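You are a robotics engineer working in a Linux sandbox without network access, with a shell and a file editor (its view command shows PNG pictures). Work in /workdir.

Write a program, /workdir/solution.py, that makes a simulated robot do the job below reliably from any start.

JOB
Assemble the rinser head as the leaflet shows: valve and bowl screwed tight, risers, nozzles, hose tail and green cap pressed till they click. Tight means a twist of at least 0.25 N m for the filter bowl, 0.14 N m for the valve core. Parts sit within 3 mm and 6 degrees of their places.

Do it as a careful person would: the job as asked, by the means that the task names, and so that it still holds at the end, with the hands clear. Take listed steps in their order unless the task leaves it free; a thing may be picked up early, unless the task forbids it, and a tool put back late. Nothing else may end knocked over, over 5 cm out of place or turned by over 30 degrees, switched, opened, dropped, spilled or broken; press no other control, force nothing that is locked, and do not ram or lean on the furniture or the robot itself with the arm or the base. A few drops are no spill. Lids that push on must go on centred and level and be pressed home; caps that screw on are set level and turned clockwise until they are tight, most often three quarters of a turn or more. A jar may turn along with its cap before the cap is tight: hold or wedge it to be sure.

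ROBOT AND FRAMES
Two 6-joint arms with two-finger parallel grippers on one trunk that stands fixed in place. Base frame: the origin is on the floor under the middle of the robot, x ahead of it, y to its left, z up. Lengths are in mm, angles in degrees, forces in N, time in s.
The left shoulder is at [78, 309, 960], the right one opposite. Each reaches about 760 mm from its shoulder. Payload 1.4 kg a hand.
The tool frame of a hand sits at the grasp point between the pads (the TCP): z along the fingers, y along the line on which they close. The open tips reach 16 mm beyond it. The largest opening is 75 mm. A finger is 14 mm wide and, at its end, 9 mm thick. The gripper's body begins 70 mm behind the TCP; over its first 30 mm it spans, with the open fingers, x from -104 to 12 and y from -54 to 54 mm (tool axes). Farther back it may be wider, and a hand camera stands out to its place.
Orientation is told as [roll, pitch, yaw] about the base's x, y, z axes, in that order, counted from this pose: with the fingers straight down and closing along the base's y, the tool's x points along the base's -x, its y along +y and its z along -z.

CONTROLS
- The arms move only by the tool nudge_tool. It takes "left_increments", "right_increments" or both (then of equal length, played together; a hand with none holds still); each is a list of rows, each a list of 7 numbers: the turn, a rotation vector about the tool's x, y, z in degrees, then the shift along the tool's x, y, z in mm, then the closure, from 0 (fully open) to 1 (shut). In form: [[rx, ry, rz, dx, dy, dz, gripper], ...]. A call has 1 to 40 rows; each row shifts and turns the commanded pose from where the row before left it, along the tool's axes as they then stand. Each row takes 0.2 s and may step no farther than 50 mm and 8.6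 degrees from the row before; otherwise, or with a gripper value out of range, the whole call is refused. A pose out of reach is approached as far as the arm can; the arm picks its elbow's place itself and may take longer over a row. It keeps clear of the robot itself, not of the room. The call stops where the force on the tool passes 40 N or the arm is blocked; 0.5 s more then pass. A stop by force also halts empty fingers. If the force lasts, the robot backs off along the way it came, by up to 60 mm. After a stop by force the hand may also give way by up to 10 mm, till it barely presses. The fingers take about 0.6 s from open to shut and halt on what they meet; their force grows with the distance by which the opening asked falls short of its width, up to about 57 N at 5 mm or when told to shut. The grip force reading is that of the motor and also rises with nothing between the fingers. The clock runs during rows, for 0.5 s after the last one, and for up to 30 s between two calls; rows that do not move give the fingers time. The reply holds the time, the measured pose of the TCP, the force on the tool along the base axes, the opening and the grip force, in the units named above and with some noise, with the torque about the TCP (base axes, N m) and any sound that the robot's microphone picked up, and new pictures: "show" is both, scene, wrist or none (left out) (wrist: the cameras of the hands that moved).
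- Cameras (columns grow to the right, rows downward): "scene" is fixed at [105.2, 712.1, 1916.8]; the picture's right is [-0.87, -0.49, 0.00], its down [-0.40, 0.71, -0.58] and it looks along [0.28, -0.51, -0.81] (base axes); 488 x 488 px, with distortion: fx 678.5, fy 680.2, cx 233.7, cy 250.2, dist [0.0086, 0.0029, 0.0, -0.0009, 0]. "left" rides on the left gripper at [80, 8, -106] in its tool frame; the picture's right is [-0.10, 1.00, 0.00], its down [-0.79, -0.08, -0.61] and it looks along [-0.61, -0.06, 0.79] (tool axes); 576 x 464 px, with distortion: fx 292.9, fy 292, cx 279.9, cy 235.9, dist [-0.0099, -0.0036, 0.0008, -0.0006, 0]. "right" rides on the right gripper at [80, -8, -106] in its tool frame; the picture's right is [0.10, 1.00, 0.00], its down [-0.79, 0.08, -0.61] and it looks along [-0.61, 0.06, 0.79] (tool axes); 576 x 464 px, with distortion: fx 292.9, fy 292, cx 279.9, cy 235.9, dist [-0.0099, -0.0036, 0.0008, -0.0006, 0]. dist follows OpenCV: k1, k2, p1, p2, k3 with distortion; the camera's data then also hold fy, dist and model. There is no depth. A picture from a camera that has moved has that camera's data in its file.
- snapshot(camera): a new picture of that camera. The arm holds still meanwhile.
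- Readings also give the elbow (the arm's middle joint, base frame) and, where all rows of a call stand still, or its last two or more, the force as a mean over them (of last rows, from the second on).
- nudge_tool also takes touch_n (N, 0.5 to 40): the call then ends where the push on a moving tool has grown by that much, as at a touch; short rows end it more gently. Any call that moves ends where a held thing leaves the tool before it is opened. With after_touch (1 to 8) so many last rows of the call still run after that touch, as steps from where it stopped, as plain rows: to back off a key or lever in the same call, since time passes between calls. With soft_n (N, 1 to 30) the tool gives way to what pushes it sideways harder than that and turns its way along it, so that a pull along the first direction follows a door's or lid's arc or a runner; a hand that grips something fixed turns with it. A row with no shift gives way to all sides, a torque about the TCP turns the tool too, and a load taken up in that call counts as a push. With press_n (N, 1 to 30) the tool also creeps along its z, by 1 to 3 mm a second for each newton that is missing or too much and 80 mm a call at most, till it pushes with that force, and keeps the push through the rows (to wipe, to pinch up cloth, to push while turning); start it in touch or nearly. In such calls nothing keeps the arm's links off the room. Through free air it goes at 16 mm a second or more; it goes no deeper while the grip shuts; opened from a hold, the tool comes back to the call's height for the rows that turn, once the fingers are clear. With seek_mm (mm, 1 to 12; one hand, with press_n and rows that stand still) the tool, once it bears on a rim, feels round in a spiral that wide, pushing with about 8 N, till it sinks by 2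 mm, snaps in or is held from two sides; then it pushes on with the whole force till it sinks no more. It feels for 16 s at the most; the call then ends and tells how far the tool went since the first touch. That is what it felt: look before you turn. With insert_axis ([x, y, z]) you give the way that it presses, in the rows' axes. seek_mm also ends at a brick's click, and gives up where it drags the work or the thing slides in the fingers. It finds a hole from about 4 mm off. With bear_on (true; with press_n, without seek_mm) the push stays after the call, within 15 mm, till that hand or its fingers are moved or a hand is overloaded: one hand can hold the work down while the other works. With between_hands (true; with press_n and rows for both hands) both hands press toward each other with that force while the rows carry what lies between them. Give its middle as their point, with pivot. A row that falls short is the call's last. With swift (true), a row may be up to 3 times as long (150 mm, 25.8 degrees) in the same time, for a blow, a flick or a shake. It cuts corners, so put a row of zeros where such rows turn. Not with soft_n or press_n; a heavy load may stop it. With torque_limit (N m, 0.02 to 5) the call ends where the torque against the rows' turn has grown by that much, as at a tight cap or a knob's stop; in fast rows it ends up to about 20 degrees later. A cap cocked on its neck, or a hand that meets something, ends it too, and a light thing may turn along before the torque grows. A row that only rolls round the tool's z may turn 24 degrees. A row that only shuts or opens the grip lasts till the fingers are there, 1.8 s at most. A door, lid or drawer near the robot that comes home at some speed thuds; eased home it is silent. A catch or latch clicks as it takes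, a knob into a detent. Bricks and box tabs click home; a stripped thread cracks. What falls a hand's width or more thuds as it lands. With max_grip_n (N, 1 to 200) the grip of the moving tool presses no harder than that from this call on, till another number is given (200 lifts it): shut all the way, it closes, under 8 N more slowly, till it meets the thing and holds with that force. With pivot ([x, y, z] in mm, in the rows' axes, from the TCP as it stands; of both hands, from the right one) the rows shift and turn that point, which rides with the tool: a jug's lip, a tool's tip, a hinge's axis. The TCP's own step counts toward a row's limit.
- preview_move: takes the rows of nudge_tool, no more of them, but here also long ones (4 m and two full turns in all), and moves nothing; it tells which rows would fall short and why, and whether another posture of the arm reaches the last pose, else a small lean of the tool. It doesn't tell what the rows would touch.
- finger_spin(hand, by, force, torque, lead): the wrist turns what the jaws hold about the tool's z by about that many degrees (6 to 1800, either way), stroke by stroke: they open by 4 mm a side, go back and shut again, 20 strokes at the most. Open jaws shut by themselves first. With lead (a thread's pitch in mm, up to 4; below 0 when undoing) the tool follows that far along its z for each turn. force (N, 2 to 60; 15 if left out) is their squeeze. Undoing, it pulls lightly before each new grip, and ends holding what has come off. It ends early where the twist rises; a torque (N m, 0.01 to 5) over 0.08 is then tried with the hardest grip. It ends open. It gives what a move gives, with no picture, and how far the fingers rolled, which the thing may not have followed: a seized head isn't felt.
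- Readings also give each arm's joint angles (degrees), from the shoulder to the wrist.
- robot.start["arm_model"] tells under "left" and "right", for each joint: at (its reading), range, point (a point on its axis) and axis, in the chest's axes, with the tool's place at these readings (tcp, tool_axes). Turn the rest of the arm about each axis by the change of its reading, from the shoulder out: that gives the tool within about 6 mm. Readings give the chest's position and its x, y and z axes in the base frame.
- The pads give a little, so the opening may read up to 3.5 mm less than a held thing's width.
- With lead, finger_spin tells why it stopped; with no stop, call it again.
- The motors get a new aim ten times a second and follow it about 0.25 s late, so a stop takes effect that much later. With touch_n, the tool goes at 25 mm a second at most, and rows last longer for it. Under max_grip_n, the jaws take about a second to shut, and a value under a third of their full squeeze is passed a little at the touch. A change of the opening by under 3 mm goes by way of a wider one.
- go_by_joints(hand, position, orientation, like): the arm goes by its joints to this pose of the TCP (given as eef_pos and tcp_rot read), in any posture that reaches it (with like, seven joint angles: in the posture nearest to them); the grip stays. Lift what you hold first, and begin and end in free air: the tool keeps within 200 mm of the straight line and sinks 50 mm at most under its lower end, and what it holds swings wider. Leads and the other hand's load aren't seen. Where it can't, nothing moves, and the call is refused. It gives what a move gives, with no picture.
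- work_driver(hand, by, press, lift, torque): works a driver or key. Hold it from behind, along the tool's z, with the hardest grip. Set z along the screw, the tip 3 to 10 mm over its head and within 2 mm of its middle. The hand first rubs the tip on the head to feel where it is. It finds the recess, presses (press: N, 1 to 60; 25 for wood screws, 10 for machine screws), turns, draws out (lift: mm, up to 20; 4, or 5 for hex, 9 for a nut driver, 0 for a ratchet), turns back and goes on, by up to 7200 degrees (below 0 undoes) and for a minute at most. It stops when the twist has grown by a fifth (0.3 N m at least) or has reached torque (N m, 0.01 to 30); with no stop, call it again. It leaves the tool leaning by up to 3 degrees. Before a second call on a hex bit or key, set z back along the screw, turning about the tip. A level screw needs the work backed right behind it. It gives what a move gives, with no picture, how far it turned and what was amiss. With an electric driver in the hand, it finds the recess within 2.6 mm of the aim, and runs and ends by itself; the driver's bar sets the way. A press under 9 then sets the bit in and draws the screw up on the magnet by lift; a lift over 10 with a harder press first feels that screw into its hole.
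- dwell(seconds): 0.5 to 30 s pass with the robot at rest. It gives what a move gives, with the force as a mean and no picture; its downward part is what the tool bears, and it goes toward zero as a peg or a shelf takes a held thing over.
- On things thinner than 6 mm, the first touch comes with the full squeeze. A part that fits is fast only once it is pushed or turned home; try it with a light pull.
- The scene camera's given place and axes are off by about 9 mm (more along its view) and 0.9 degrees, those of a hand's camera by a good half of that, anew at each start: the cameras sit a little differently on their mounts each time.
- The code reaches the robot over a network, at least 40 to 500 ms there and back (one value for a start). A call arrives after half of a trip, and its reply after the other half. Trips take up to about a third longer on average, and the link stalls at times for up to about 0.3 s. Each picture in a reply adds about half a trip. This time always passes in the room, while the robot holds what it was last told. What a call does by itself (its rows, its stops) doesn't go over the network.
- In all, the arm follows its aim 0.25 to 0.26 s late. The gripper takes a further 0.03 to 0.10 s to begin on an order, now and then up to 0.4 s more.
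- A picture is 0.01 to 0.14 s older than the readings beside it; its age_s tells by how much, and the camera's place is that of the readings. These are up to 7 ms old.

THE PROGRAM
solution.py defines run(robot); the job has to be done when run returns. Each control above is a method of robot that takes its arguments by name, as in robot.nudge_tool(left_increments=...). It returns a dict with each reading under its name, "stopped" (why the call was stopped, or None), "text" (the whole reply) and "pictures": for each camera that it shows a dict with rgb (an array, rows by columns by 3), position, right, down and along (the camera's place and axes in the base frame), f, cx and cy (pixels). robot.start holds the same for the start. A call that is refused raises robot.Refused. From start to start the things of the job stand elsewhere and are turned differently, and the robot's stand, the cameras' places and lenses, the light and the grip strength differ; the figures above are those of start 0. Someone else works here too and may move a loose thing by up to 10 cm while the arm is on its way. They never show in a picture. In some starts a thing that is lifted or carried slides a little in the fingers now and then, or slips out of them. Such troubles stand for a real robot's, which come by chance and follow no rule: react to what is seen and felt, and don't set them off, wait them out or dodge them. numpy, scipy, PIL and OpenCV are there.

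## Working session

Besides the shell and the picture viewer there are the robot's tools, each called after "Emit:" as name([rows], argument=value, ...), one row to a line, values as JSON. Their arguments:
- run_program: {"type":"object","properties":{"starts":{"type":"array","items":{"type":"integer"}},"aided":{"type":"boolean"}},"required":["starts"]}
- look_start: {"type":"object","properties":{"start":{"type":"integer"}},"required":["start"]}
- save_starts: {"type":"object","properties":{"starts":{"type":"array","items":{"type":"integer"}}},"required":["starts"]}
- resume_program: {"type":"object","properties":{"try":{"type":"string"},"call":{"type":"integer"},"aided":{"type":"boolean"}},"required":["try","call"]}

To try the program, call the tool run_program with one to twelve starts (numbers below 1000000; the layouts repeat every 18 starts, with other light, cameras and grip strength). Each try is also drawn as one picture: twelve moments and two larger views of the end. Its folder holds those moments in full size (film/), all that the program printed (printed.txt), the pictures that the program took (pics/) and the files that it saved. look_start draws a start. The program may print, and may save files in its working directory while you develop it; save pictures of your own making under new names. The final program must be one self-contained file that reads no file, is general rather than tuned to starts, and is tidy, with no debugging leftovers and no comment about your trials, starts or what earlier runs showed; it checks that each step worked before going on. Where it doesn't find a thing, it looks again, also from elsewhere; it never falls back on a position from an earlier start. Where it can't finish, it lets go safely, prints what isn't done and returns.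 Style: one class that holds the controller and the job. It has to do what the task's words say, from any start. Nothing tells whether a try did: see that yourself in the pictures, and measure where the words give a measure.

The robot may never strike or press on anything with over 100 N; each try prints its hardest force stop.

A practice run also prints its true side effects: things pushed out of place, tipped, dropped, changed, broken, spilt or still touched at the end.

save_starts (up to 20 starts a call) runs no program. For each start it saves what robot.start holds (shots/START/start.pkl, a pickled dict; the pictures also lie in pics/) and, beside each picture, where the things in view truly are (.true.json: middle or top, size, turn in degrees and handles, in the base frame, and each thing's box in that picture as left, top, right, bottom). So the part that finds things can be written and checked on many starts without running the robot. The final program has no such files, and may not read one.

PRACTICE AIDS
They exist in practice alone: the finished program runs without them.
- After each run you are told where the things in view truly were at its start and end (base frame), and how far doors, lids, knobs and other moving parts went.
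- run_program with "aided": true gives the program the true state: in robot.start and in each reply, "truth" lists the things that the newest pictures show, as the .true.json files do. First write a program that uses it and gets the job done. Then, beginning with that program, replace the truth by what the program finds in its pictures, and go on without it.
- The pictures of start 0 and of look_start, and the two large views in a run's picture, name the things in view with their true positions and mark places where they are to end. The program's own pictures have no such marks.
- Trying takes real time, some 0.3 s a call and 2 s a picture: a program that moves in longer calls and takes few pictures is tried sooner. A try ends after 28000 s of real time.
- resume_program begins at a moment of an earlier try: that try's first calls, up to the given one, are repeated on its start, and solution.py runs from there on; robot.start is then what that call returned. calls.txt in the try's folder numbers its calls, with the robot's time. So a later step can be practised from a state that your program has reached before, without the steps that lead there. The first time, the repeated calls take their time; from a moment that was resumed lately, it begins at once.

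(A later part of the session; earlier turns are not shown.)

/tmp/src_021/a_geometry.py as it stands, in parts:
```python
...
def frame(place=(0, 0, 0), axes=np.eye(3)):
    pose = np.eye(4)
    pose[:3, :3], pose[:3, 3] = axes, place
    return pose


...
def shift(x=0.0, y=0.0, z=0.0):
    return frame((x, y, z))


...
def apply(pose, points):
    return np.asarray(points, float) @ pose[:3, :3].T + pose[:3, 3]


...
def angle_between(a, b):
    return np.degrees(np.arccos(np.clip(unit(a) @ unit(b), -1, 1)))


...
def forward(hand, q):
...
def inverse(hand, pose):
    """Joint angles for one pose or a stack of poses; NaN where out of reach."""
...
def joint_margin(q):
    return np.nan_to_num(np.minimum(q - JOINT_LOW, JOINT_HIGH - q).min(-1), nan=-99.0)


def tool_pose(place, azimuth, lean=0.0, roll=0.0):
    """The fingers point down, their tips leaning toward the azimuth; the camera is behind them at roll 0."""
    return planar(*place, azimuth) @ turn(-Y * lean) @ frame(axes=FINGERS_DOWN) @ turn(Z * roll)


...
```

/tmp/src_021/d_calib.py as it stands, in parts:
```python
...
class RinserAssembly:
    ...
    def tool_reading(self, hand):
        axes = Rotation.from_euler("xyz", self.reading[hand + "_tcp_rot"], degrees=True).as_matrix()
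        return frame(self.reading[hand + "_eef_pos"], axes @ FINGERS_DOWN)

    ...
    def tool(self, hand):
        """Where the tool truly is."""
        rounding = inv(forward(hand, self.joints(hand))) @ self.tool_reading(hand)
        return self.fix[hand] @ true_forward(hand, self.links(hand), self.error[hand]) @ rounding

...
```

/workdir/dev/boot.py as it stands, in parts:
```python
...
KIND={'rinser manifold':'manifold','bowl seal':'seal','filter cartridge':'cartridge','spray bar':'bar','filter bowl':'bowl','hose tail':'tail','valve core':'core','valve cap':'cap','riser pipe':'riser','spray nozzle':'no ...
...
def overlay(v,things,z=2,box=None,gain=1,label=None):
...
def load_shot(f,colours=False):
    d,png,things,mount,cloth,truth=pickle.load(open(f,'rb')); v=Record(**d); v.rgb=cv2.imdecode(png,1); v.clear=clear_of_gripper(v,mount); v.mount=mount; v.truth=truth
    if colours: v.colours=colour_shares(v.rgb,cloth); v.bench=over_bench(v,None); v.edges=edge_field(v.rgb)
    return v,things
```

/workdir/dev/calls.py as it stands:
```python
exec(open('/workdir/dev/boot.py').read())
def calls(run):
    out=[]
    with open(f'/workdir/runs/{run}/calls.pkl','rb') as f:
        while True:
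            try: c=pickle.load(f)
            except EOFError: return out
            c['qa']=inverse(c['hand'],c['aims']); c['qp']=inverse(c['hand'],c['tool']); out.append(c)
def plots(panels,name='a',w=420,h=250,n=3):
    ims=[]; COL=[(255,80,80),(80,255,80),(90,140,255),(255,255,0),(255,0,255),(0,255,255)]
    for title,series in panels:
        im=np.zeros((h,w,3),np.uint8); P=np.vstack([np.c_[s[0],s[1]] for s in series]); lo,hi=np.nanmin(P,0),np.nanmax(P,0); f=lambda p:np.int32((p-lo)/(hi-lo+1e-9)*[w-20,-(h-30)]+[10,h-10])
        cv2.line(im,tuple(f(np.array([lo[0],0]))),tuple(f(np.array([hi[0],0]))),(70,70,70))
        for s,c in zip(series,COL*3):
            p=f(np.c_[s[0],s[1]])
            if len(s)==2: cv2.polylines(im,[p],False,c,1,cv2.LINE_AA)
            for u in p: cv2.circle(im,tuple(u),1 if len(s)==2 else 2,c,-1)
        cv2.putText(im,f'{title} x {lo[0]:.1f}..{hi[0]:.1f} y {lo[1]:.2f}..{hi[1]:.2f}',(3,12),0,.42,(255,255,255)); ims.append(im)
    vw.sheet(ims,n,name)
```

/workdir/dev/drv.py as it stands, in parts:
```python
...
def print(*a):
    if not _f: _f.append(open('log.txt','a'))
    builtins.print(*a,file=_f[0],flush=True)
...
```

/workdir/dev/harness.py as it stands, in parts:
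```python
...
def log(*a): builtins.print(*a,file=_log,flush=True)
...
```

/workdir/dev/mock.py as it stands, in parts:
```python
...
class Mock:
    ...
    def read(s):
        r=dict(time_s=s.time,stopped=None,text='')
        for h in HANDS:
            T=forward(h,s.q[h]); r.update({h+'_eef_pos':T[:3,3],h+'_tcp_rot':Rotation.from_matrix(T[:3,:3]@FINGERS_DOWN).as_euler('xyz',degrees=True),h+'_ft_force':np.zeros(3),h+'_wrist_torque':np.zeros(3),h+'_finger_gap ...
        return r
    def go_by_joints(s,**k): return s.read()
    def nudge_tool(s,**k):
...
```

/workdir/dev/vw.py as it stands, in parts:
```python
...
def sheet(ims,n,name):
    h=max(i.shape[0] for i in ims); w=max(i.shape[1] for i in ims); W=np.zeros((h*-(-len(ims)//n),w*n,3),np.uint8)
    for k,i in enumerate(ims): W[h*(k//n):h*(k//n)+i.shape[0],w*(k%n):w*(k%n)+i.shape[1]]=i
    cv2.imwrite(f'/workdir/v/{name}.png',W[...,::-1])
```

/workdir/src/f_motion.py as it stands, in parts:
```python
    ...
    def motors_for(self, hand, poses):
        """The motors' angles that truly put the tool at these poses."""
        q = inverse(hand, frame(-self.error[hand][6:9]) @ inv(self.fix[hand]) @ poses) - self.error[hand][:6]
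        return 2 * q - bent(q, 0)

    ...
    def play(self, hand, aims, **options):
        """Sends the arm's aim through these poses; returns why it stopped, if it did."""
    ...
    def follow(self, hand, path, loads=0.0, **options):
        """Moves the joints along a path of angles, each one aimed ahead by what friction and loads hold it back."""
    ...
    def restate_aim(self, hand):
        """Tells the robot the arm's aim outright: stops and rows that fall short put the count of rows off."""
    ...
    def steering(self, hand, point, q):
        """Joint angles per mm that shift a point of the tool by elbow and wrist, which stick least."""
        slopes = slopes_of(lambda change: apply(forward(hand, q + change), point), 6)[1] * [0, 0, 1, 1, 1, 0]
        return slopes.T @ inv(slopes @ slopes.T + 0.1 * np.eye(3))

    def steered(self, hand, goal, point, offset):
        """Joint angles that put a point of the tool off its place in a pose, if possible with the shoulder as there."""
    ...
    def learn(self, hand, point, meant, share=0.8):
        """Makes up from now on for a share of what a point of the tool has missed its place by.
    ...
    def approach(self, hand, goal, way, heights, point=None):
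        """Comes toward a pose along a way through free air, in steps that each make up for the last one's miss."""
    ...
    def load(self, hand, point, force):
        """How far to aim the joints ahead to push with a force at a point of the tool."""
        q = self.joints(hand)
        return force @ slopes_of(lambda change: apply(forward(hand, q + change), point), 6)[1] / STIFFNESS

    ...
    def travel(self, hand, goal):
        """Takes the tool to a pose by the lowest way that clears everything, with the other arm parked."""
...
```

```bash
cd /workdir; for m in A B C; do cat runs/024_*/log.txt | grep "^$m "; done; cat runs/024_start8/log.txt | grep -v "^[ABC] " | cut -c1-420 | head -24
```

```text
A l 344 -4 1.9 1.4 0.8 1.2 0.8 1.0 1.3 2.4 1.1 0.7 0.7 0.7
A r 475 10 1.5 6.7 1.3 2.6 1.7 1.2 5.0 2.1 2.6 0.8 0.8 1.0
A r 443 4 1.3 3.0 2.0 1.9 1.7 3.8 0.6 1.0 0.6 2.3 1.6 3.0
A l 352 -12 2.8 0.5 1.8 4.4 1.6 0.8 1.5 1.9 0.4 0.8 1.6 1.4
A r 395 0 1.5 0.4 2.0 2.8 3.0 1.3 1.6 1.9 0.7 1.5 1.1 0.6
A r 513 19 0.8 2.9 1.5 1.6 2.4 1.3 1.7 2.3 2.3 0.5 2.7 2.5
A l 379 -2 1.3 3.3 1.3 0.9 1.2 2.1 2.1 1.3 2.1 1.3 1.2 0.6
A r 432 1 2.9 0.7 2.2 2.0 1.5 1.3 6.3 1.4 2.1 1.4 2.4 1.6
A r 388 -7 1.3 2.0 1.7 3.7 1.4 0.7 4.3 1.6 0.6 1.3 1.1 0.7
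A l 354 -8 1.9 3.4 0.5 1.5 2.0 1.6 1.5 1.7 1.6 2.7 1.2 2.4
A r 496 18 1.5 2.0 2.2 1.0 2.1 1.3 1.2 2.1 0.9 1.4 2.2 1.5
A r 483 17 1.4 3.7 2.7 2.2 3.7 1.6 0.2 2.0 0.8 1.0 1.6 1.7
B l 344 -4 3.0 2.0 1.6 1.6 0.5 1.5 3.9 4.2 1.1 0.5 1.0 0.7
B r 475 10 2.3 2.5 1.7 2.1 2.9 2.0 8.1 6.0 0.7 1.1 0.9 0.7
B r 443 4 0.7 1.6 1.7 2.4 2.9 0.3 2.0 3.3 1.0 1.7 2.5 1.0
B l 352 -12 3.0 2.2 2.4 1.5 1.4 2.5 3.8 3.5 0.9 0.4 0.2 0.7
B r 395 0 0.7 2.1 1.2 2.7 1.5 3.1 2.3 3.0 0.8 0.6 1.5 0.7
B r 513 19 3.1 1.3 4.4 4.4 2.7 2.1 3.4 2.2 2.5 0.4 1.3 2.4
B l 379 -2 3.7 2.1 2.9 1.3 1.0 1.0 2.3 2.4 0.6 2.1 0.5 1.5
B r 432 1 2.9 1.4 3.0 1.3 1.4 3.0 4.3 1.5 0.5 0.3 1.0 1.7
B r 388 -7 1.7 1.0 2.6 2.4 1.1 2.0 2.4 2.1 0.7 1.3 0.4 1.2
B l 354 -8 3.5 1.9 0.8 2.1 2.6 0.8 3.8 2.5 1.6 0.9 0.3 0.5
B r 496 18 3.3 1.1 3.6 1.6 3.9 2.1 1.9 2.1 1.1 3.5 1.6 0.8
B r 483 17 2.3 2.2 2.5 0.9 1.5 1.3 1.4 3.9 1.0 1.7 1.8 3.9
C l 344 -4 1.5 2.1 0.5 2.6 1.4
C r 475 10 1.7 0.6 1.2 2.9 2.7
C r 443 4 2.0 1.6 1.5 1.5 2.9
C l 352 -12 1.2 0.3 1.3 0.7 1.5
C r 395 0 1.5 1.8 0.5 1.6 2.4
C r 513 19 1.6 2.1 1.5 1.2 1.2
C l 379 -2 1.6 2.4 1.5 2.6 1.2
C r 432 1 2.3 0.3 1.9 2.0 1.7
C r 388 -7 2.3 2.0 2.2 3.1 3.7
C l 354 -8 0.6 1.4 1.4 0.4 2.8
C r 496 18 2.1 1.5 2.7 0.9 1.8
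C r 483 17 1.4 1.0 1.3 3.6 2.2
[4] 8.7 restate_aim<experiment l0 {'position': [442.3392555361739, 291.01930548430016, 903.9212098560879], 'orientation': [0.49695845947695344, 1.8006174707716962, -4.8939536798870416], 'like': [1.6, 37.4, 0.0, 72.2, 72.5, 90.2, -3.4]} F=[-1.6, 0.6, 0.6] g=74.8/0.1 
sync [-1.1  0.1 -0.6 -0.  -0.2  0. ] 1.1 [ 0.34  0.77 -0.84 -0.16  0.39  0.35]
[19] 37.7 restate_aim<experiment l0 {'position': [442.2784591715976, 288.69964780081585, 903.8759386367248], 'orientation': [-0.4355853044765742, 1.7499205348109004, -5.344182493497975], 'like': [1.9, 37.9, 0.0, 71.3, 72.7, 89.9, -3.6]} F=[-0.8, 0.5, 0.2] g=74.8/0.1 
sync [ 0.   0.   0.   0.1 -0.1  0. ] 1.0 [ 0.04  0.27 -0.04 -0.36 -0.23  0.2 ]
[34] 71.9 restate_aim<experiment l0 {'position': [442.45485766212306, 296.83967806913716, 903.9241898813806], 'orientation': [0.48279710625272476, 1.804464934810256, -4.524160010352192], 'like': [1.2, 37.4, 0.0, 71.8, 72.5, 90.4, -3.6]} F=[-0.6, -0.4, 0.6] g=74.8/0.0 
sync [-0.1  0.  -0.   0.  -0.  -0. ] 1.0 [-0.08  0.77 -0.54 -0.16  0.19  0.2 ]
sync [-1.   0.3 -0.4 -0.  -0.1  0. ] 1.0 [-0.12  0.66 -0.31 -0.29  0.29 -0.25]
sync [ 0.   0.1  0.2 -0.   0.1 -0.1] 1.1 [ 0.08 -0.66  0.03  0.01 -0.03 -0.2 ]
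sync [ 0.1  0.1  0.1 -0.  -0.  -0. ] 1.0 [ 0.    0.46 -0.01 -0.13 -0.23 -0.1 ]
sync [-2.7  0.8 -0.1  0.  -0.  -0. ] 1.1 [ 0.19  0.71 -0.61  0.26 -0.25  0.14]
sync [-1.   0.4 -0.3  0.  -0.  -0. ] 1.0 [ 0.19  0.81 -0.71  0.36 -0.15  0.19]
sync [-0.2 -0.   0.7 -0.   0.1 -0. ] 1.1 [-0.33  0.81 -0.81 -0.    0.07 -0.11]
sync [-0.4 -0.7 -0.2 -0.1 -0.1  0. ] 1.0 [ 0.3   0.82 -0.78 -0.1  -0.42  0.44]
sync [-0. -0.  0. -0. -0.  0.] 1.1 [ 0.1   0.82 -0.88  0.   -0.22  0.29]
sync [ 0.1 -0.   0.1 -0.   0.1  0. ] 1.0 [-0.12  0.72 -0.04  0.    0.3   0.19]
sync [-3.9  0.4  0.9  0.1 -0.4  0.1] 1.0 [ 0.28  0.61 -0.43 -0.17  0.54  0.3 ]
sync [-0.   0.7 -0.1 -0.   0.  -0.1] 1.1 [-0.04  0.51  0.07 -0.47 -0.08 -0.05]
sync [-0.3 -1.   0.3  0.  -0.   0. ] 1.0 [-0.24  0.71 -0.63  0.39 -0.18 -0.15]
sync [-0.   0.1  0.  -0.  -0.  -0. ] 1.1 [-0.21  1.05 -0.82  0.21 -0.5  -0.43]
sync [-0.1 -0.  -0.1 -0.  -0.  -0. ] 1.0 [ 0.21  0.65 -0.62  0.21  0.12  0.32]
sync [ 0.1 -0.4  0.4  0.   0.   0. ] 1.0 [-0.11  0.85 -0.58  0.25 -0.2   0.02]
cpu 6 rss 107
```

```bash
cd /workdir; export OMP_NUM_THREADS=1 OPENBLAS_NUM_THREADS=1; cat > /tmp/d.py <<'E'
exec(open('/workdir/dev/calls.py').read())
O=[o for f in glob.glob(f'/workdir/runs/{sys.argv[1]}*/out.pkl') for o in pickle.load(open(f,'rb'))]
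for m in sorted({o[0] for o in O}):
    M=np.array([o[4] for o in O if o[0]==m and len(o[4])==max(len(p[4]) for p in O if p[0]==m)])
    print(m,len(M)); 
    for k,n in enumerate('xyz'): print('  ',n,np.sqrt((M[...,k]**2).mean(0)).round(1))
E
python3 /tmp/d.py 024
cat > dev/exp_now.py <<'E'
class T(Dev):
    mode='A'; _d=[]; _m=np.zeros(3)
    def drive(s,hand,aims,**o):
        if s.mode=='A': return super().drive(hand,aims,**o)
        aims=np.clip(aims,JOINT_LOW+1,JOINT_HIGH-1)
        if s.mode=='E': super().drive(hand,aims[:-2] if len(aims)>3 else aims[:0],**o)
        s.aim[hand]=forward(hand,aims[-1]); s.restate_aim(hand); s.play(hand,[])
        with open('gb.pkl','ab') as f: pickle.dump((s.mode,hand,aims[-1],inverse(hand,s.tool_reading(hand)),s.sense[hand].copy(),s.reading['time_s']),f)
def experiment(robot):
    J=T(robot); robot.verbose=0; rng=np.random.default_rng(START); out=[]
    J.relief=lambda but=():np.full((700,380,4),790,np.float32)
    for trial in range(6):
        hand=HANDS[trial%3!=0]
        while True:
            az=rng.uniform(-10,50)*SIDE[hand]; r=rng.uniform(340,540); lean=rng.uniform(-22,12)+(r-440)/8
            P=tool_pose(SHOULDER[hand]*[1,1,0]+[r*np.cos(np.radians(az)),r*np.sin(np.radians(az)),850],az+rng.uniform(-25,25),lean)
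            if min(joint_margin(J.motors_for(hand,np.array([P,shift(z=55)@P]))))>6: break
        foot=np.array([0,0,rng.choice([15,40])])
        for mode in 'DE':
            J.mode='A'; J.held[hand]=None
            J.travel(hand,shift(rng.uniform(-60,0),rng.uniform(-60,60),90)@P); J.travel(hand,shift(z=55)@P); M=[]; J.restate_aim(hand); J.mode=mode
            miss=lambda h,pt=np.zeros(3):M.append(apply(J.tool(hand),pt)-apply(P,pt)-Z*h)
            try:
                for h in (30,22,12,5,0,0,0): J.approach(hand,P,Z,(h,),np.zeros(3)); miss(h)
                J.held[hand]=Record(kind='riser',in_hand=frame(foot),width=-10)
                for h,sh in ((7,.9),(5,.7),(5,.6),(5,.5),(0,0)):
                    if mode=='D':
                        lv=J.steered(hand,P,foot,0*Z); st=J.steering(hand,foot,lv)
                        J.follow(hand,[lv+(h+8)*st[:,2]+np.eye(6)[4]*np.copysign(1.0,st[4,2])]); J.follow(hand,[lv+h*st[:,2]])
                    else: J.dip(hand,P,(h+4,h))
                    miss(h,foot); J.learn(hand,foot,apply(P,foot)+Z*h,sh)
            except Setback as e: log(e)
            J.held[hand]=None; out.append((mode,hand,r,lean,np.array(M))); log(mode,hand[0],round(r),round(lean),' '.join('%.1f'%norm(m) for m in M))
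    pickle.dump(out,open('out.pkl','wb'))
E
python3 - <<'E'
s=open('/workdir/dev/mock.py').read()
s=s.replace("    def go_by_joints(s,**k): return s.read()","""    def go_by_joints(s,hand,position,orientation,like):
        h=hand; s.aim[h]=frame(position,Rotation.from_euler('xyz',orientation,degrees=True).as_matrix()@FINGERS_DOWN); s.t[h]=inverse(h,s.aim[h])
        s.q[h]=np.clip(s.q[h],s.t[h]-JOINT_LAG*1.1,s.t[h]+JOINT_LAG*.9); return s.read()""")
open('/workdir/dev/mock.py','w').write(s)
E
python3 dev/mock.py | tail -4
```

```text
A 12
   x [1.1 1.1 1.  1.4 0.7 0.5 1.7 1.  0.6 0.6 0.6 1. ]
   y [1.2 0.5 0.7 0.7 1.  0.8 0.9 0.8 0.5 0.7 0.6 0.7]
   z [0.6 2.8 1.3 1.8 1.6 1.4 2.1 1.3 1.3 1.1 1.4 1.1]
B 12
   x [1.2 0.8 1.2 1.2 0.9 1.1 2.  1.7 0.7 0.6 0.8 0.8]
   y [1.8 1.2 1.8 1.4 1.6 1.  1.9 2.3 0.6 0.6 0.6 0.8]
   z [1.6 1.2 1.4 1.2 1.2 1.3 2.5 1.7 0.8 1.3 0.8 1.2]
C 12
   x [0.8 0.6 0.6 0.8 0.8]
   y [0.9 0.8 0.7 0.9 0.9]
   z [1.3 1.2 1.2 1.8 1.9]
D r 376 -5 2.0 1.1 0.1 0.0 0.0 0.0 0.0 0.2 0.0 0.0 0.0 0.1
E r 376 -5 2.0 1.1 0.1 0.0 0.0 0.0 0.0 0.2 0.0 0.0 0.0 0.1
cpu 12 rss 103
```

Emit:
run_program(starts=[8,16], aided=true)

```text
start 8: the program ran to its end; ended at 338 s after 250 calls; force stops 0; side effects: none; picture: runs/025_start8/film.png
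truly, at the start (base frame, mm): rinser manifold middle [548.0, -301.0, 760.0], turned -173.0 degrees; bowl seal middle [490.0, 40.0, 759.0], turned -90.0 degrees; filter cartridge middle [371.0, 228.0, 770.0], turned 127.0 degrees; spray bar middle [522.0, 211.0, 753.0], turned 0.0 degrees; filter bowl middle [470.0, -58.0, 781.0], turned -82.0 degrees; hose tail middle [373.0, -242.0, 763.0], turned 150.0 degrees; valve core middle [633.0, -72.0, 760.0], turned 133.0 degrees; valve cap middle [377.0, -183.0, 750.0], turned -161.0 degrees; riser pipe middle [623.0, 152.0, 770.0], turned -29.0 degrees; riser pipe middle [633.0, -21.0, 770.0], turned -54.0 degrees; spray nozzle middle [523.0, -28.0, 762.0], turned 74.0 degrees; spray nozzle middle [374.0, 6.0, 753.0], turned -51.0 degrees; spray nozzle middle [556.0, 143.0, 762.0], turned -122.0 degrees; spray nozzle middle [486.0, 146.0, 762.0], turned 154.0 degrees; rinser parts board middle [490.0, 40.0, 753.0], turned -90.0 degrees
truly, at the end (base frame, mm): rinser manifold middle [548.0, -301.0, 760.0], turned -173.0 degrees; bowl seal middle [490.0, 40.0, 759.0], turned -90.0 degrees; filter cartridge middle [371.0, 228.0, 770.0], turned 127.0 degrees; spray bar middle [522.0, 211.0, 753.0], turned 0.0 degrees; filter bowl middle [470.0, -58.0, 781.0], turned -82.0 degrees; hose tail middle [373.0, -242.0, 763.0], turned 150.0 degrees; valve core middle [633.0, -72.0, 760.0], turned 133.0 degrees; valve cap middle [377.0, -183.0, 750.0], turned -161.0 degrees; riser pipe middle [623.0, 152.0, 770.0], turned -29.0 degrees; riser pipe middle [633.0, -21.0, 770.0], turned -54.0 degrees; spray nozzle middle [523.0, -28.0, 762.0], turned 74.0 degrees; spray nozzle middle [374.0, 6.0, 753.0], turned -51.0 degrees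; spray nozzle middle [556.0, 143.0, 762.0], turned -122.0 degrees; spray nozzle middle [486.0, 146.0, 762.0], turned 154.0 degrees; rinser parts board middle [490.0, 40.0, 753.0], turned -90.0 degrees

start 16: the program ran to its end; ended at 340 s after 250 calls; force stops 0; side effects: none; picture: runs/025_start16/film.png
truly, at the start (base frame, mm): rinser manifold middle [516.0, -320.0, 760.0], turned -94.0 degrees; bowl seal middle [513.0, 56.0, 759.0], turned -94.0 degrees; filter cartridge middle [524.0, -134.0, 770.0], turned 49.0 degrees; spray bar middle [585.0, 93.0, 762.0], turned -94.0 degrees; filter bowl middle [683.0, 124.0, 772.0], turned 87.0 degrees; hose tail middle [530.0, 183.0, 772.0], turned 115.0 degrees; valve core middle [621.0, -134.0, 760.0], turned -12.0 degrees; valve cap middle [671.0, 28.0, 750.0], turned -65.0 degrees; riser pipe middle [435.0, 281.0, 770.0], turned 134.0 degrees; riser pipe middle [504.0, 293.0, 770.0], turned 127.0 degrees; spray nozzle middle [572.0, -75.0, 762.0], turned 92.0 degrees; spray nozzle middle [481.0, -53.0, 762.0], turned 134.0 degrees; spray nozzle middle [491.0, 253.0, 753.0], turned 132.0 degrees; spray nozzle middle [645.0, -214.0, 753.0], turned -92.0 degrees; rinser parts board middle [513.0, 56.0, 753.0], turned -94.0 degrees
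truly, at the end (base frame, mm): rinser manifold middle [516.0, -320.0, 760.0], turned -94.0 degrees; bowl seal middle [513.0, 56.0, 759.0], turned -94.0 degrees; filter cartridge middle [524.0, -134.0, 770.0], turned 49.0 degrees; spray bar middle [585.0, 93.0, 762.0], turned -94.0 degrees; filter bowl middle [683.0, 124.0, 772.0], turned 87.0 degrees; hose tail middle [530.0, 183.0, 772.0], turned 115.0 degrees; valve core middle [621.0, -134.0, 760.0], turned -12.0 degrees; valve cap middle [671.0, 28.0, 750.0], turned -65.0 degrees; riser pipe middle [435.0, 281.0, 770.0], turned 134.0 degrees; riser pipe middle [504.0, 293.0, 770.0], turned 127.0 degrees; spray nozzle middle [572.0, -75.0, 762.0], turned 92.0 degrees; spray nozzle middle [481.0, -53.0, 762.0], turned 134.0 degrees; spray nozzle middle [491.0, 253.0, 753.0], turned 132.0 degrees; spray nozzle middle [645.0, -214.0, 753.0], turned -92.0 degrees; rinser parts board middle [513.0, 56.0, 753.0], turned -94.0 degrees
```

```bash
cd /workdir; export OMP_NUM_THREADS=1 OPENBLAS_NUM_THREADS=1; python3 /tmp/d.py 025; for m in D E; do cat runs/025_*/log.txt | grep "^$m " | head -7; done; cat runs/025_start8/log.txt | grep -v "^[DE] " | cut -c1-220 | head
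```

```text
D 12
   x [0.8 0.6 0.9 0.8 1.1 0.9 1.  1.  1.  0.6 0.9 0.9]
   y [1.4 0.6 0.7 1.2 1.4 1.2 0.9 0.9 0.8 0.9 1.  0.9]
   z [0.8 1.5 1.2 1.4 1.7 1.4 1.2 1.5 2.  1.2 1.5 1.3]
E 12
   x [1.  0.8 0.9 1.  0.6 1.  1.2 1.2 0.7 0.4 0.6 0.6]
   y [2.  0.7 0.9 1.1 1.  0.7 1.  1.  0.7 0.5 0.6 0.7]
   z [0.7 2.4 1.1 1.3 1.4 1.6 1.3 1.4 0.9 1.1 0.8 0.8]
D l 344 -4 2.4 1.0 0.6 1.4 2.4 1.9 1.4 1.8 0.9 1.1 0.8 1.7
D r 532 23 0.6 1.3 1.5 2.4 5.0 3.3 2.4 0.8 3.6 1.1 1.1 2.3
D r 355 -8 1.1 2.3 0.9 1.3 2.0 1.9 1.2 0.9 1.1 2.7 1.3 1.1
D l 445 5 1.2 1.6 3.3 3.5 1.5 1.9 2.6 4.2 5.3 1.0 5.3 2.8
D r 441 4 3.6 3.2 0.8 1.0 1.3 1.4 2.0 1.6 3.2 0.8 1.7 1.9
D r 368 -1 0.7 1.8 1.7 2.5 2.3 2.4 1.6 1.2 0.8 1.3 1.4 2.0
D l 379 -2 1.2 1.4 1.9 1.5 1.4 2.9 1.4 1.4 2.1 1.1 1.4 1.9
E l 344 -4 2.6 2.8 0.6 2.6 2.2 0.9 0.8 2.8 1.1 0.7 1.2 2.0
E r 532 23 2.5 3.5 1.6 1.8 2.8 4.7 2.8 2.1 0.7 0.9 1.8 0.8
E r 355 -8 1.2 1.3 1.1 2.2 0.9 1.4 1.6 1.8 1.1 0.7 0.5 1.5
E l 445 5 3.7 1.7 2.6 1.8 1.9 1.0 4.0 3.5 1.1 1.2 0.8 1.6
E r 441 4 1.0 5.3 0.5 2.3 1.1 2.9 1.7 1.1 1.4 0.7 0.7 0.5
E r 368 -1 2.7 0.9 1.3 0.8 1.2 0.4 1.2 2.5 1.4 0.6 1.1 1.0
E l 379 -2 3.9 2.4 1.7 1.8 1.9 1.2 1.3 2.5 1.3 2.2 1.3 0.7
cpu 5 rss 107
```

```bash
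cd /workdir
export OMP_NUM_THREADS=1 OPENBLAS_NUM_THREADS=1; sed -n '/^def fit_shape/,$p' src/c_vision.py | sed -n '1,175p'
```

```text
def fit_shape(shape, views, pose_of, doubt, reaches, screens=()):
    """Fits a shape to the edges in the views.

    pose_of(x) is its pose for the parameters x, whose doubt is a covariance or a list of spreads. Each reach,
    in pixels, is one round of looking for edges. Screens are other things that may hide it. Where there are
    several views, each may slip a little. The result holds the pose, the parameters with their information
    matrix, and how many edge points were looked for and how many matched.
    """
    count = len(doubt)
    prior = np.eye(count + 2 * len(views)) * (0.5 if len(views) > 1 else 1e4)
    prior[:count, :count] = inv(doubt if np.ndim(doubt) == 2 else np.diag(np.square(doubt)))
    x, information, matched, sought = np.zeros(len(prior)), prior, 0, 0
    for reach in reaches:
        pose, moves = slopes_of(lambda change: pose_of(x[:count] + change).ravel(), count)
        pose, rows = pose.reshape(4, 4), []
        for index, view in enumerate(views):
            to_camera, slip = inv(view.eye), slice(count + 2 * index, count + 2 * index + 2)
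            points, tangents, inward, colours = outline(shape, apply(inv(pose), view.eye[:3, 3]))
            pixels, normals = normals_of(view, to_camera @ pose, points, tangents)
            keep = is_clear(view, pixels) & ~screened(screens, apply(pose, points), view)
            if keep.sum() < 4:
                continue
            points, inward, colours, pixels, normals = (a[keep] for a in (points, inward, colours, pixels, normals))
            inside = project(view, apply(to_camera @ pose, points + 0.05 * inward)) - pixels
            normals = normals * np.where((inside * normals).sum(1) > 0, -1, 1)[:, None]
            if reach > 3:
                offset, weight = colour_edges(view, pixels + x[slip], normals, colours, reach)
            else:
                offset, weight = contrast_edges(view, pixels + x[slip], normals, reach)
            slopes = np.zeros((len(points), len(x)))
            for k in range(count):
                moved = project(view, apply(to_camera @ (pose + 0.01 * moves[:, k].reshape(4, 4)), points))
                slopes[:, k] = ((moved - pixels) * normals).sum(1) / 0.01
            slopes[:, slip] = normals
            rows.append((slopes, offset, weight))
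        if not rows:
            break
        slopes, offsets, weights = map(np.concatenate, zip(*rows))
        change = np.zeros(len(x))
        for scale in (reach, reach / 2, reach / 3, reach / 4, reach / 4):
            trust = weights / (1 + ((slopes @ change - offsets) / scale) ** 2) / max(reach / 2, 0.8) ** 2
            information = slopes.T @ (slopes * trust[:, None]) + prior
            change = np.linalg.solve(information, slopes.T @ (trust * offsets) - prior @ x)
        x = x + change
        matched, sought = (weights * (np.abs(slopes @ change - offsets) < 0.8)).sum(), len(offsets)
    return Record(pose=pose_of(x[:count]), x=x[:count], doubt=inv(information)[:count, :count],
                  matched=matched, sought=sought, quality=matched / max(sought, 10))


def screened(things, points, view):
    """Which of the points one of the things hides from the view."""
    hidden, eye = np.zeros(len(points), bool), view.eye[:3, 3]
    rays = unit(eye - points)
    for thing in things:
        offset = middle_of(thing) - points
        along = np.maximum((offset * rays).sum(1), 0)
        near = ~hidden & (norm(offset - along[:, None] * rays, axis=1) < SIZE[thing.kind])
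        if near.any():
            local = inv(thing.pose)
            steps = np.maximum(along[near, None] + np.arange(-SIZE[thing.kind], SIZE[thing.kind], 4), 2)
            probes = apply(local, points[near, None] + rays[near, None] * steps[..., None])
            hidden[near] = distance_to(SHAPES[thing.kind], probes).min(1) < 0.5
    return hidden


def colour_match(kind, poses, views, screens=()):
    """How well the views' colours suit a part at each of the poses, which differ in their place only.

    Returns the net area that matches, in square mm a view, and the area that shows.
    """
    skin, net, area = SKIN[kind], np.zeros(len(poses)), 0.0
    pose = poses[len(poses) // 2]
    for view in views:
        eye = apply(inv(pose), view.eye[:3, 3])
        facing = (skin.normals * unit(eye - skin.points)).sum(1)
        shown = np.flatnonzero(facing > 0)
        shown = shown[~hidden_by(SHAPES[kind], skin.points[shown], eye, (2, 6, 12, 22))]
        shown = shown[~screened(screens, apply(pose, skin.points[shown]), view)]
        pixels = pixels_of(view, skin.points[shown] @ pose[:3, :3].T + poses[:, None, :3, 3])
        share = np.zeros(pixels.shape[:2])
        for colour in np.unique(skin.colours[shown]):
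            mine = skin.colours[shown] == colour
            share[:, mine] = share_of(view, colour, pixels[:, mine])
        weight = sample(view.bench, pixels, cv2.INTER_NEAREST) * facing[shown]
        net += ((np.minimum(1.4 * share, 1) - 0.45) * weight).sum(1) / 0.55 / len(views)
        area += weight[len(poses) // 2].sum() / len(views)
    return net, area


def edge_field(rgb):
    """At each pixel, the edge's normal at twice its angle, with a length from 0 to 1 by the edge's strength."""
    smooth = cv2.GaussianBlur(np.sqrt(rgb, dtype=np.float32), (0, 0), 0.8)
    across, down = cv2.Sobel(smooth, cv2.CV_32F, 1, 0), cv2.Sobel(smooth, cv2.CV_32F, 0, 1)
    field = np.dstack([(across ** 2 - down ** 2).sum(-1), (2 * across * down).sum(-1)])
    return cv2.GaussianBlur(field / (norm(field, axis=-1, keepdims=True) + 12), (0, 0), 0.7).astype(np.float16)


def edge_match(kind, poses, views, screens=()):
    """How well the views' edges suit a part at each of the poses, which differ in their place only; 1 at best."""
    pose, total, count = poses[len(poses) // 2], np.zeros(len(poses)), 20
    for view in views:
        points, tangents = outline(SHAPES[kind], apply(inv(pose), view.eye[:3, 3]))[:2]
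        shown = ~screened(screens, apply(pose, points), view)
        across, down = normals_of(view, inv(view.eye) @ pose, points[shown], tangents[shown])[1].T
        pixels = pixels_of(view, points[shown] @ pose[:3, :3].T + poses[:, None, :3, 3])
        field, clear = sample(view.edges.astype(np.float32), pixels), is_clear(view, pixels)
        total += ((field[..., 0] * (across ** 2 - down ** 2) + field[..., 1] * 2 * across * down) * clear).sum(1)
        count += clear.sum(1)
    return total / count


def match_map(kind, rows, views, screens=()):
    """How well edges and colours suit a part at each pose in some rows of poses, each row turned in one way."""
    def match(poses):
        net, area = colour_match(kind, poses, views, screens)
        return edge_match(kind, poses, views, screens) + (0.12 if kind in SHINY else 0.5) * net / (area + 15)

    return np.array([match(poses) for poses in rows])


def rated(kind, fit, views, screens=()):
    """Adds to a part's fit a score from its edges and colours, which is 2 at best."""
    net, area = colour_match(kind, fit.pose[None], views, screens)
    colour = net[0] / (area + 15) - 2 * colour_spill(kind, fit.pose, views)
    fit.net, fit.score = net[0], fit.quality + (max(colour, fit.quality - 0.7) if kind in SHINY else colour)
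    return fit


def whole(view):
    """The view with all of its clear part counted as bench."""
    return Record(**{**vars(view), "bench": view.clear})


def silhouette(kind, pose, view, corner, size, zoom=4):
    """How much of each pixel in a window of the view a part covers."""
    mask = np.zeros((size * zoom,) * 2, np.uint8)
    for solid in (s for s in SHAPES[kind] if s.half[2] > 0):
        pixels = (pixels_of(view, apply(pose, hull_of(solid))) - corner + 0.5) * zoom - 0.5
        cv2.fillConvexPoly(mask, cv2.convexHull(np.round(np.clip(pixels, -2e3, 4e3) * 8).astype(np.int32)), 255, shift=3)
    return cv2.resize(mask, (size, size), interpolation=cv2.INTER_AREA) / 255


def colour_spill(kind, pose, views):
    """How much of a narrow band round a part's outline shows the part's colour, from 0 to 1."""
    spilt, band = 0.0, 1.0
    for view in views:
        middle = apply(pose, Z * HEIGHT[kind] / 2)
        scale = view.focal[0] / max(apply(inv(view.eye), middle)[2], 60)
        half = int(1.4 * scale * (SIZE[kind] + 6))
        corner = np.round(pixels_of(view, middle)) - half
        outside = silhouette(kind, pose, view, corner, 2 * half) < 0.2
        near = outside & (cv2.distanceTransform(outside.astype(np.uint8), cv2.DIST_L2, 3) < 1 + 3 * scale)
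        pixels = corner + np.argwhere(near)[:, ::-1]
        weight = sample(view.bench, pixels, cv2.INTER_NEAREST)
        spilt, band = spilt + weight @ share_of(view, COLOUR[KEY_COLOUR[kind]], pixels), band + weight.sum()
    return spilt / band


def jet_shown(pose, views):
    """Whether a nozzle's dark hole shows where it should: up to 0.7 if it does, down to -0.3 if not."""
    total = 0.0
    for view in views:
        top = pose @ shift(z=HEIGHT["nozzle"])
        hole = pixels_of(view, apply(top, np.vstack([ring(8) * radius for radius in (0, 0.7, 1.4)])))
        if angle_between(view.eye[:3, 3] - top[:3, 3], top[:3, 2]) < 65 and is_clear(view, hole).all():
            face = np.median(sample(view.rgb, pixels_of(view, apply(top, 3.2 * ring(12))))[:, :2].sum(1))
            darkness = 1 - sample(view.rgb, hole)[:, :2].sum(1).min() / max(face, 1)
            total += np.clip(darkness * norm(view.eye[:3, 3] - top[:3, 3]) / 65, 0, 1) - 0.3
    return total / len(views)


def fit_mount(views, mount):
    """Where the camera truly sits on the hand, from the edges of the fingers; with its information matrix."""
    gradients = []
    for view in views:
```

```bash
cd /workdir; export OMP_NUM_THREADS=1 OPENBLAS_NUM_THREADS=1; cat > /tmp/h.py <<'E'
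exec(open('/workdir/dev/boot.py').read())
ims=[]; allr=[]
for f in sorted(glob.glob('/workdir/runs/01[79]_*/my/*held_nozzle.pkl')+glob.glob('/workdir/runs/017_start8/my/*held_riser.pkl')):
    v,things=load_shot(f); k,P=things[0]; T=[t for t in v.truth if KIND.get(t['name'])==k]
    if not T: continue
    c=apply(P,Z*HEIGHT[k]/2); t=min(T,key=lambda t:norm(c-t['centre'])); tl=angle_between(P[:3,2],Z)
    if abs(tl-t['tilt'])>5 and t['tilt']<10:
        ims.append(overlay(v,[(k,P),][:1],4,(c,80),1.2,f[18:-16].replace('start','').replace('/my','')))
        ims.append(overlay(v,[],4,(c,80),1.2,'%d/%d'%(tl,t['tilt'])))
vw.sheet(ims[:16],4,'a'); print(len(ims))
E
python3 /tmp/h.py
```

```text
18
```

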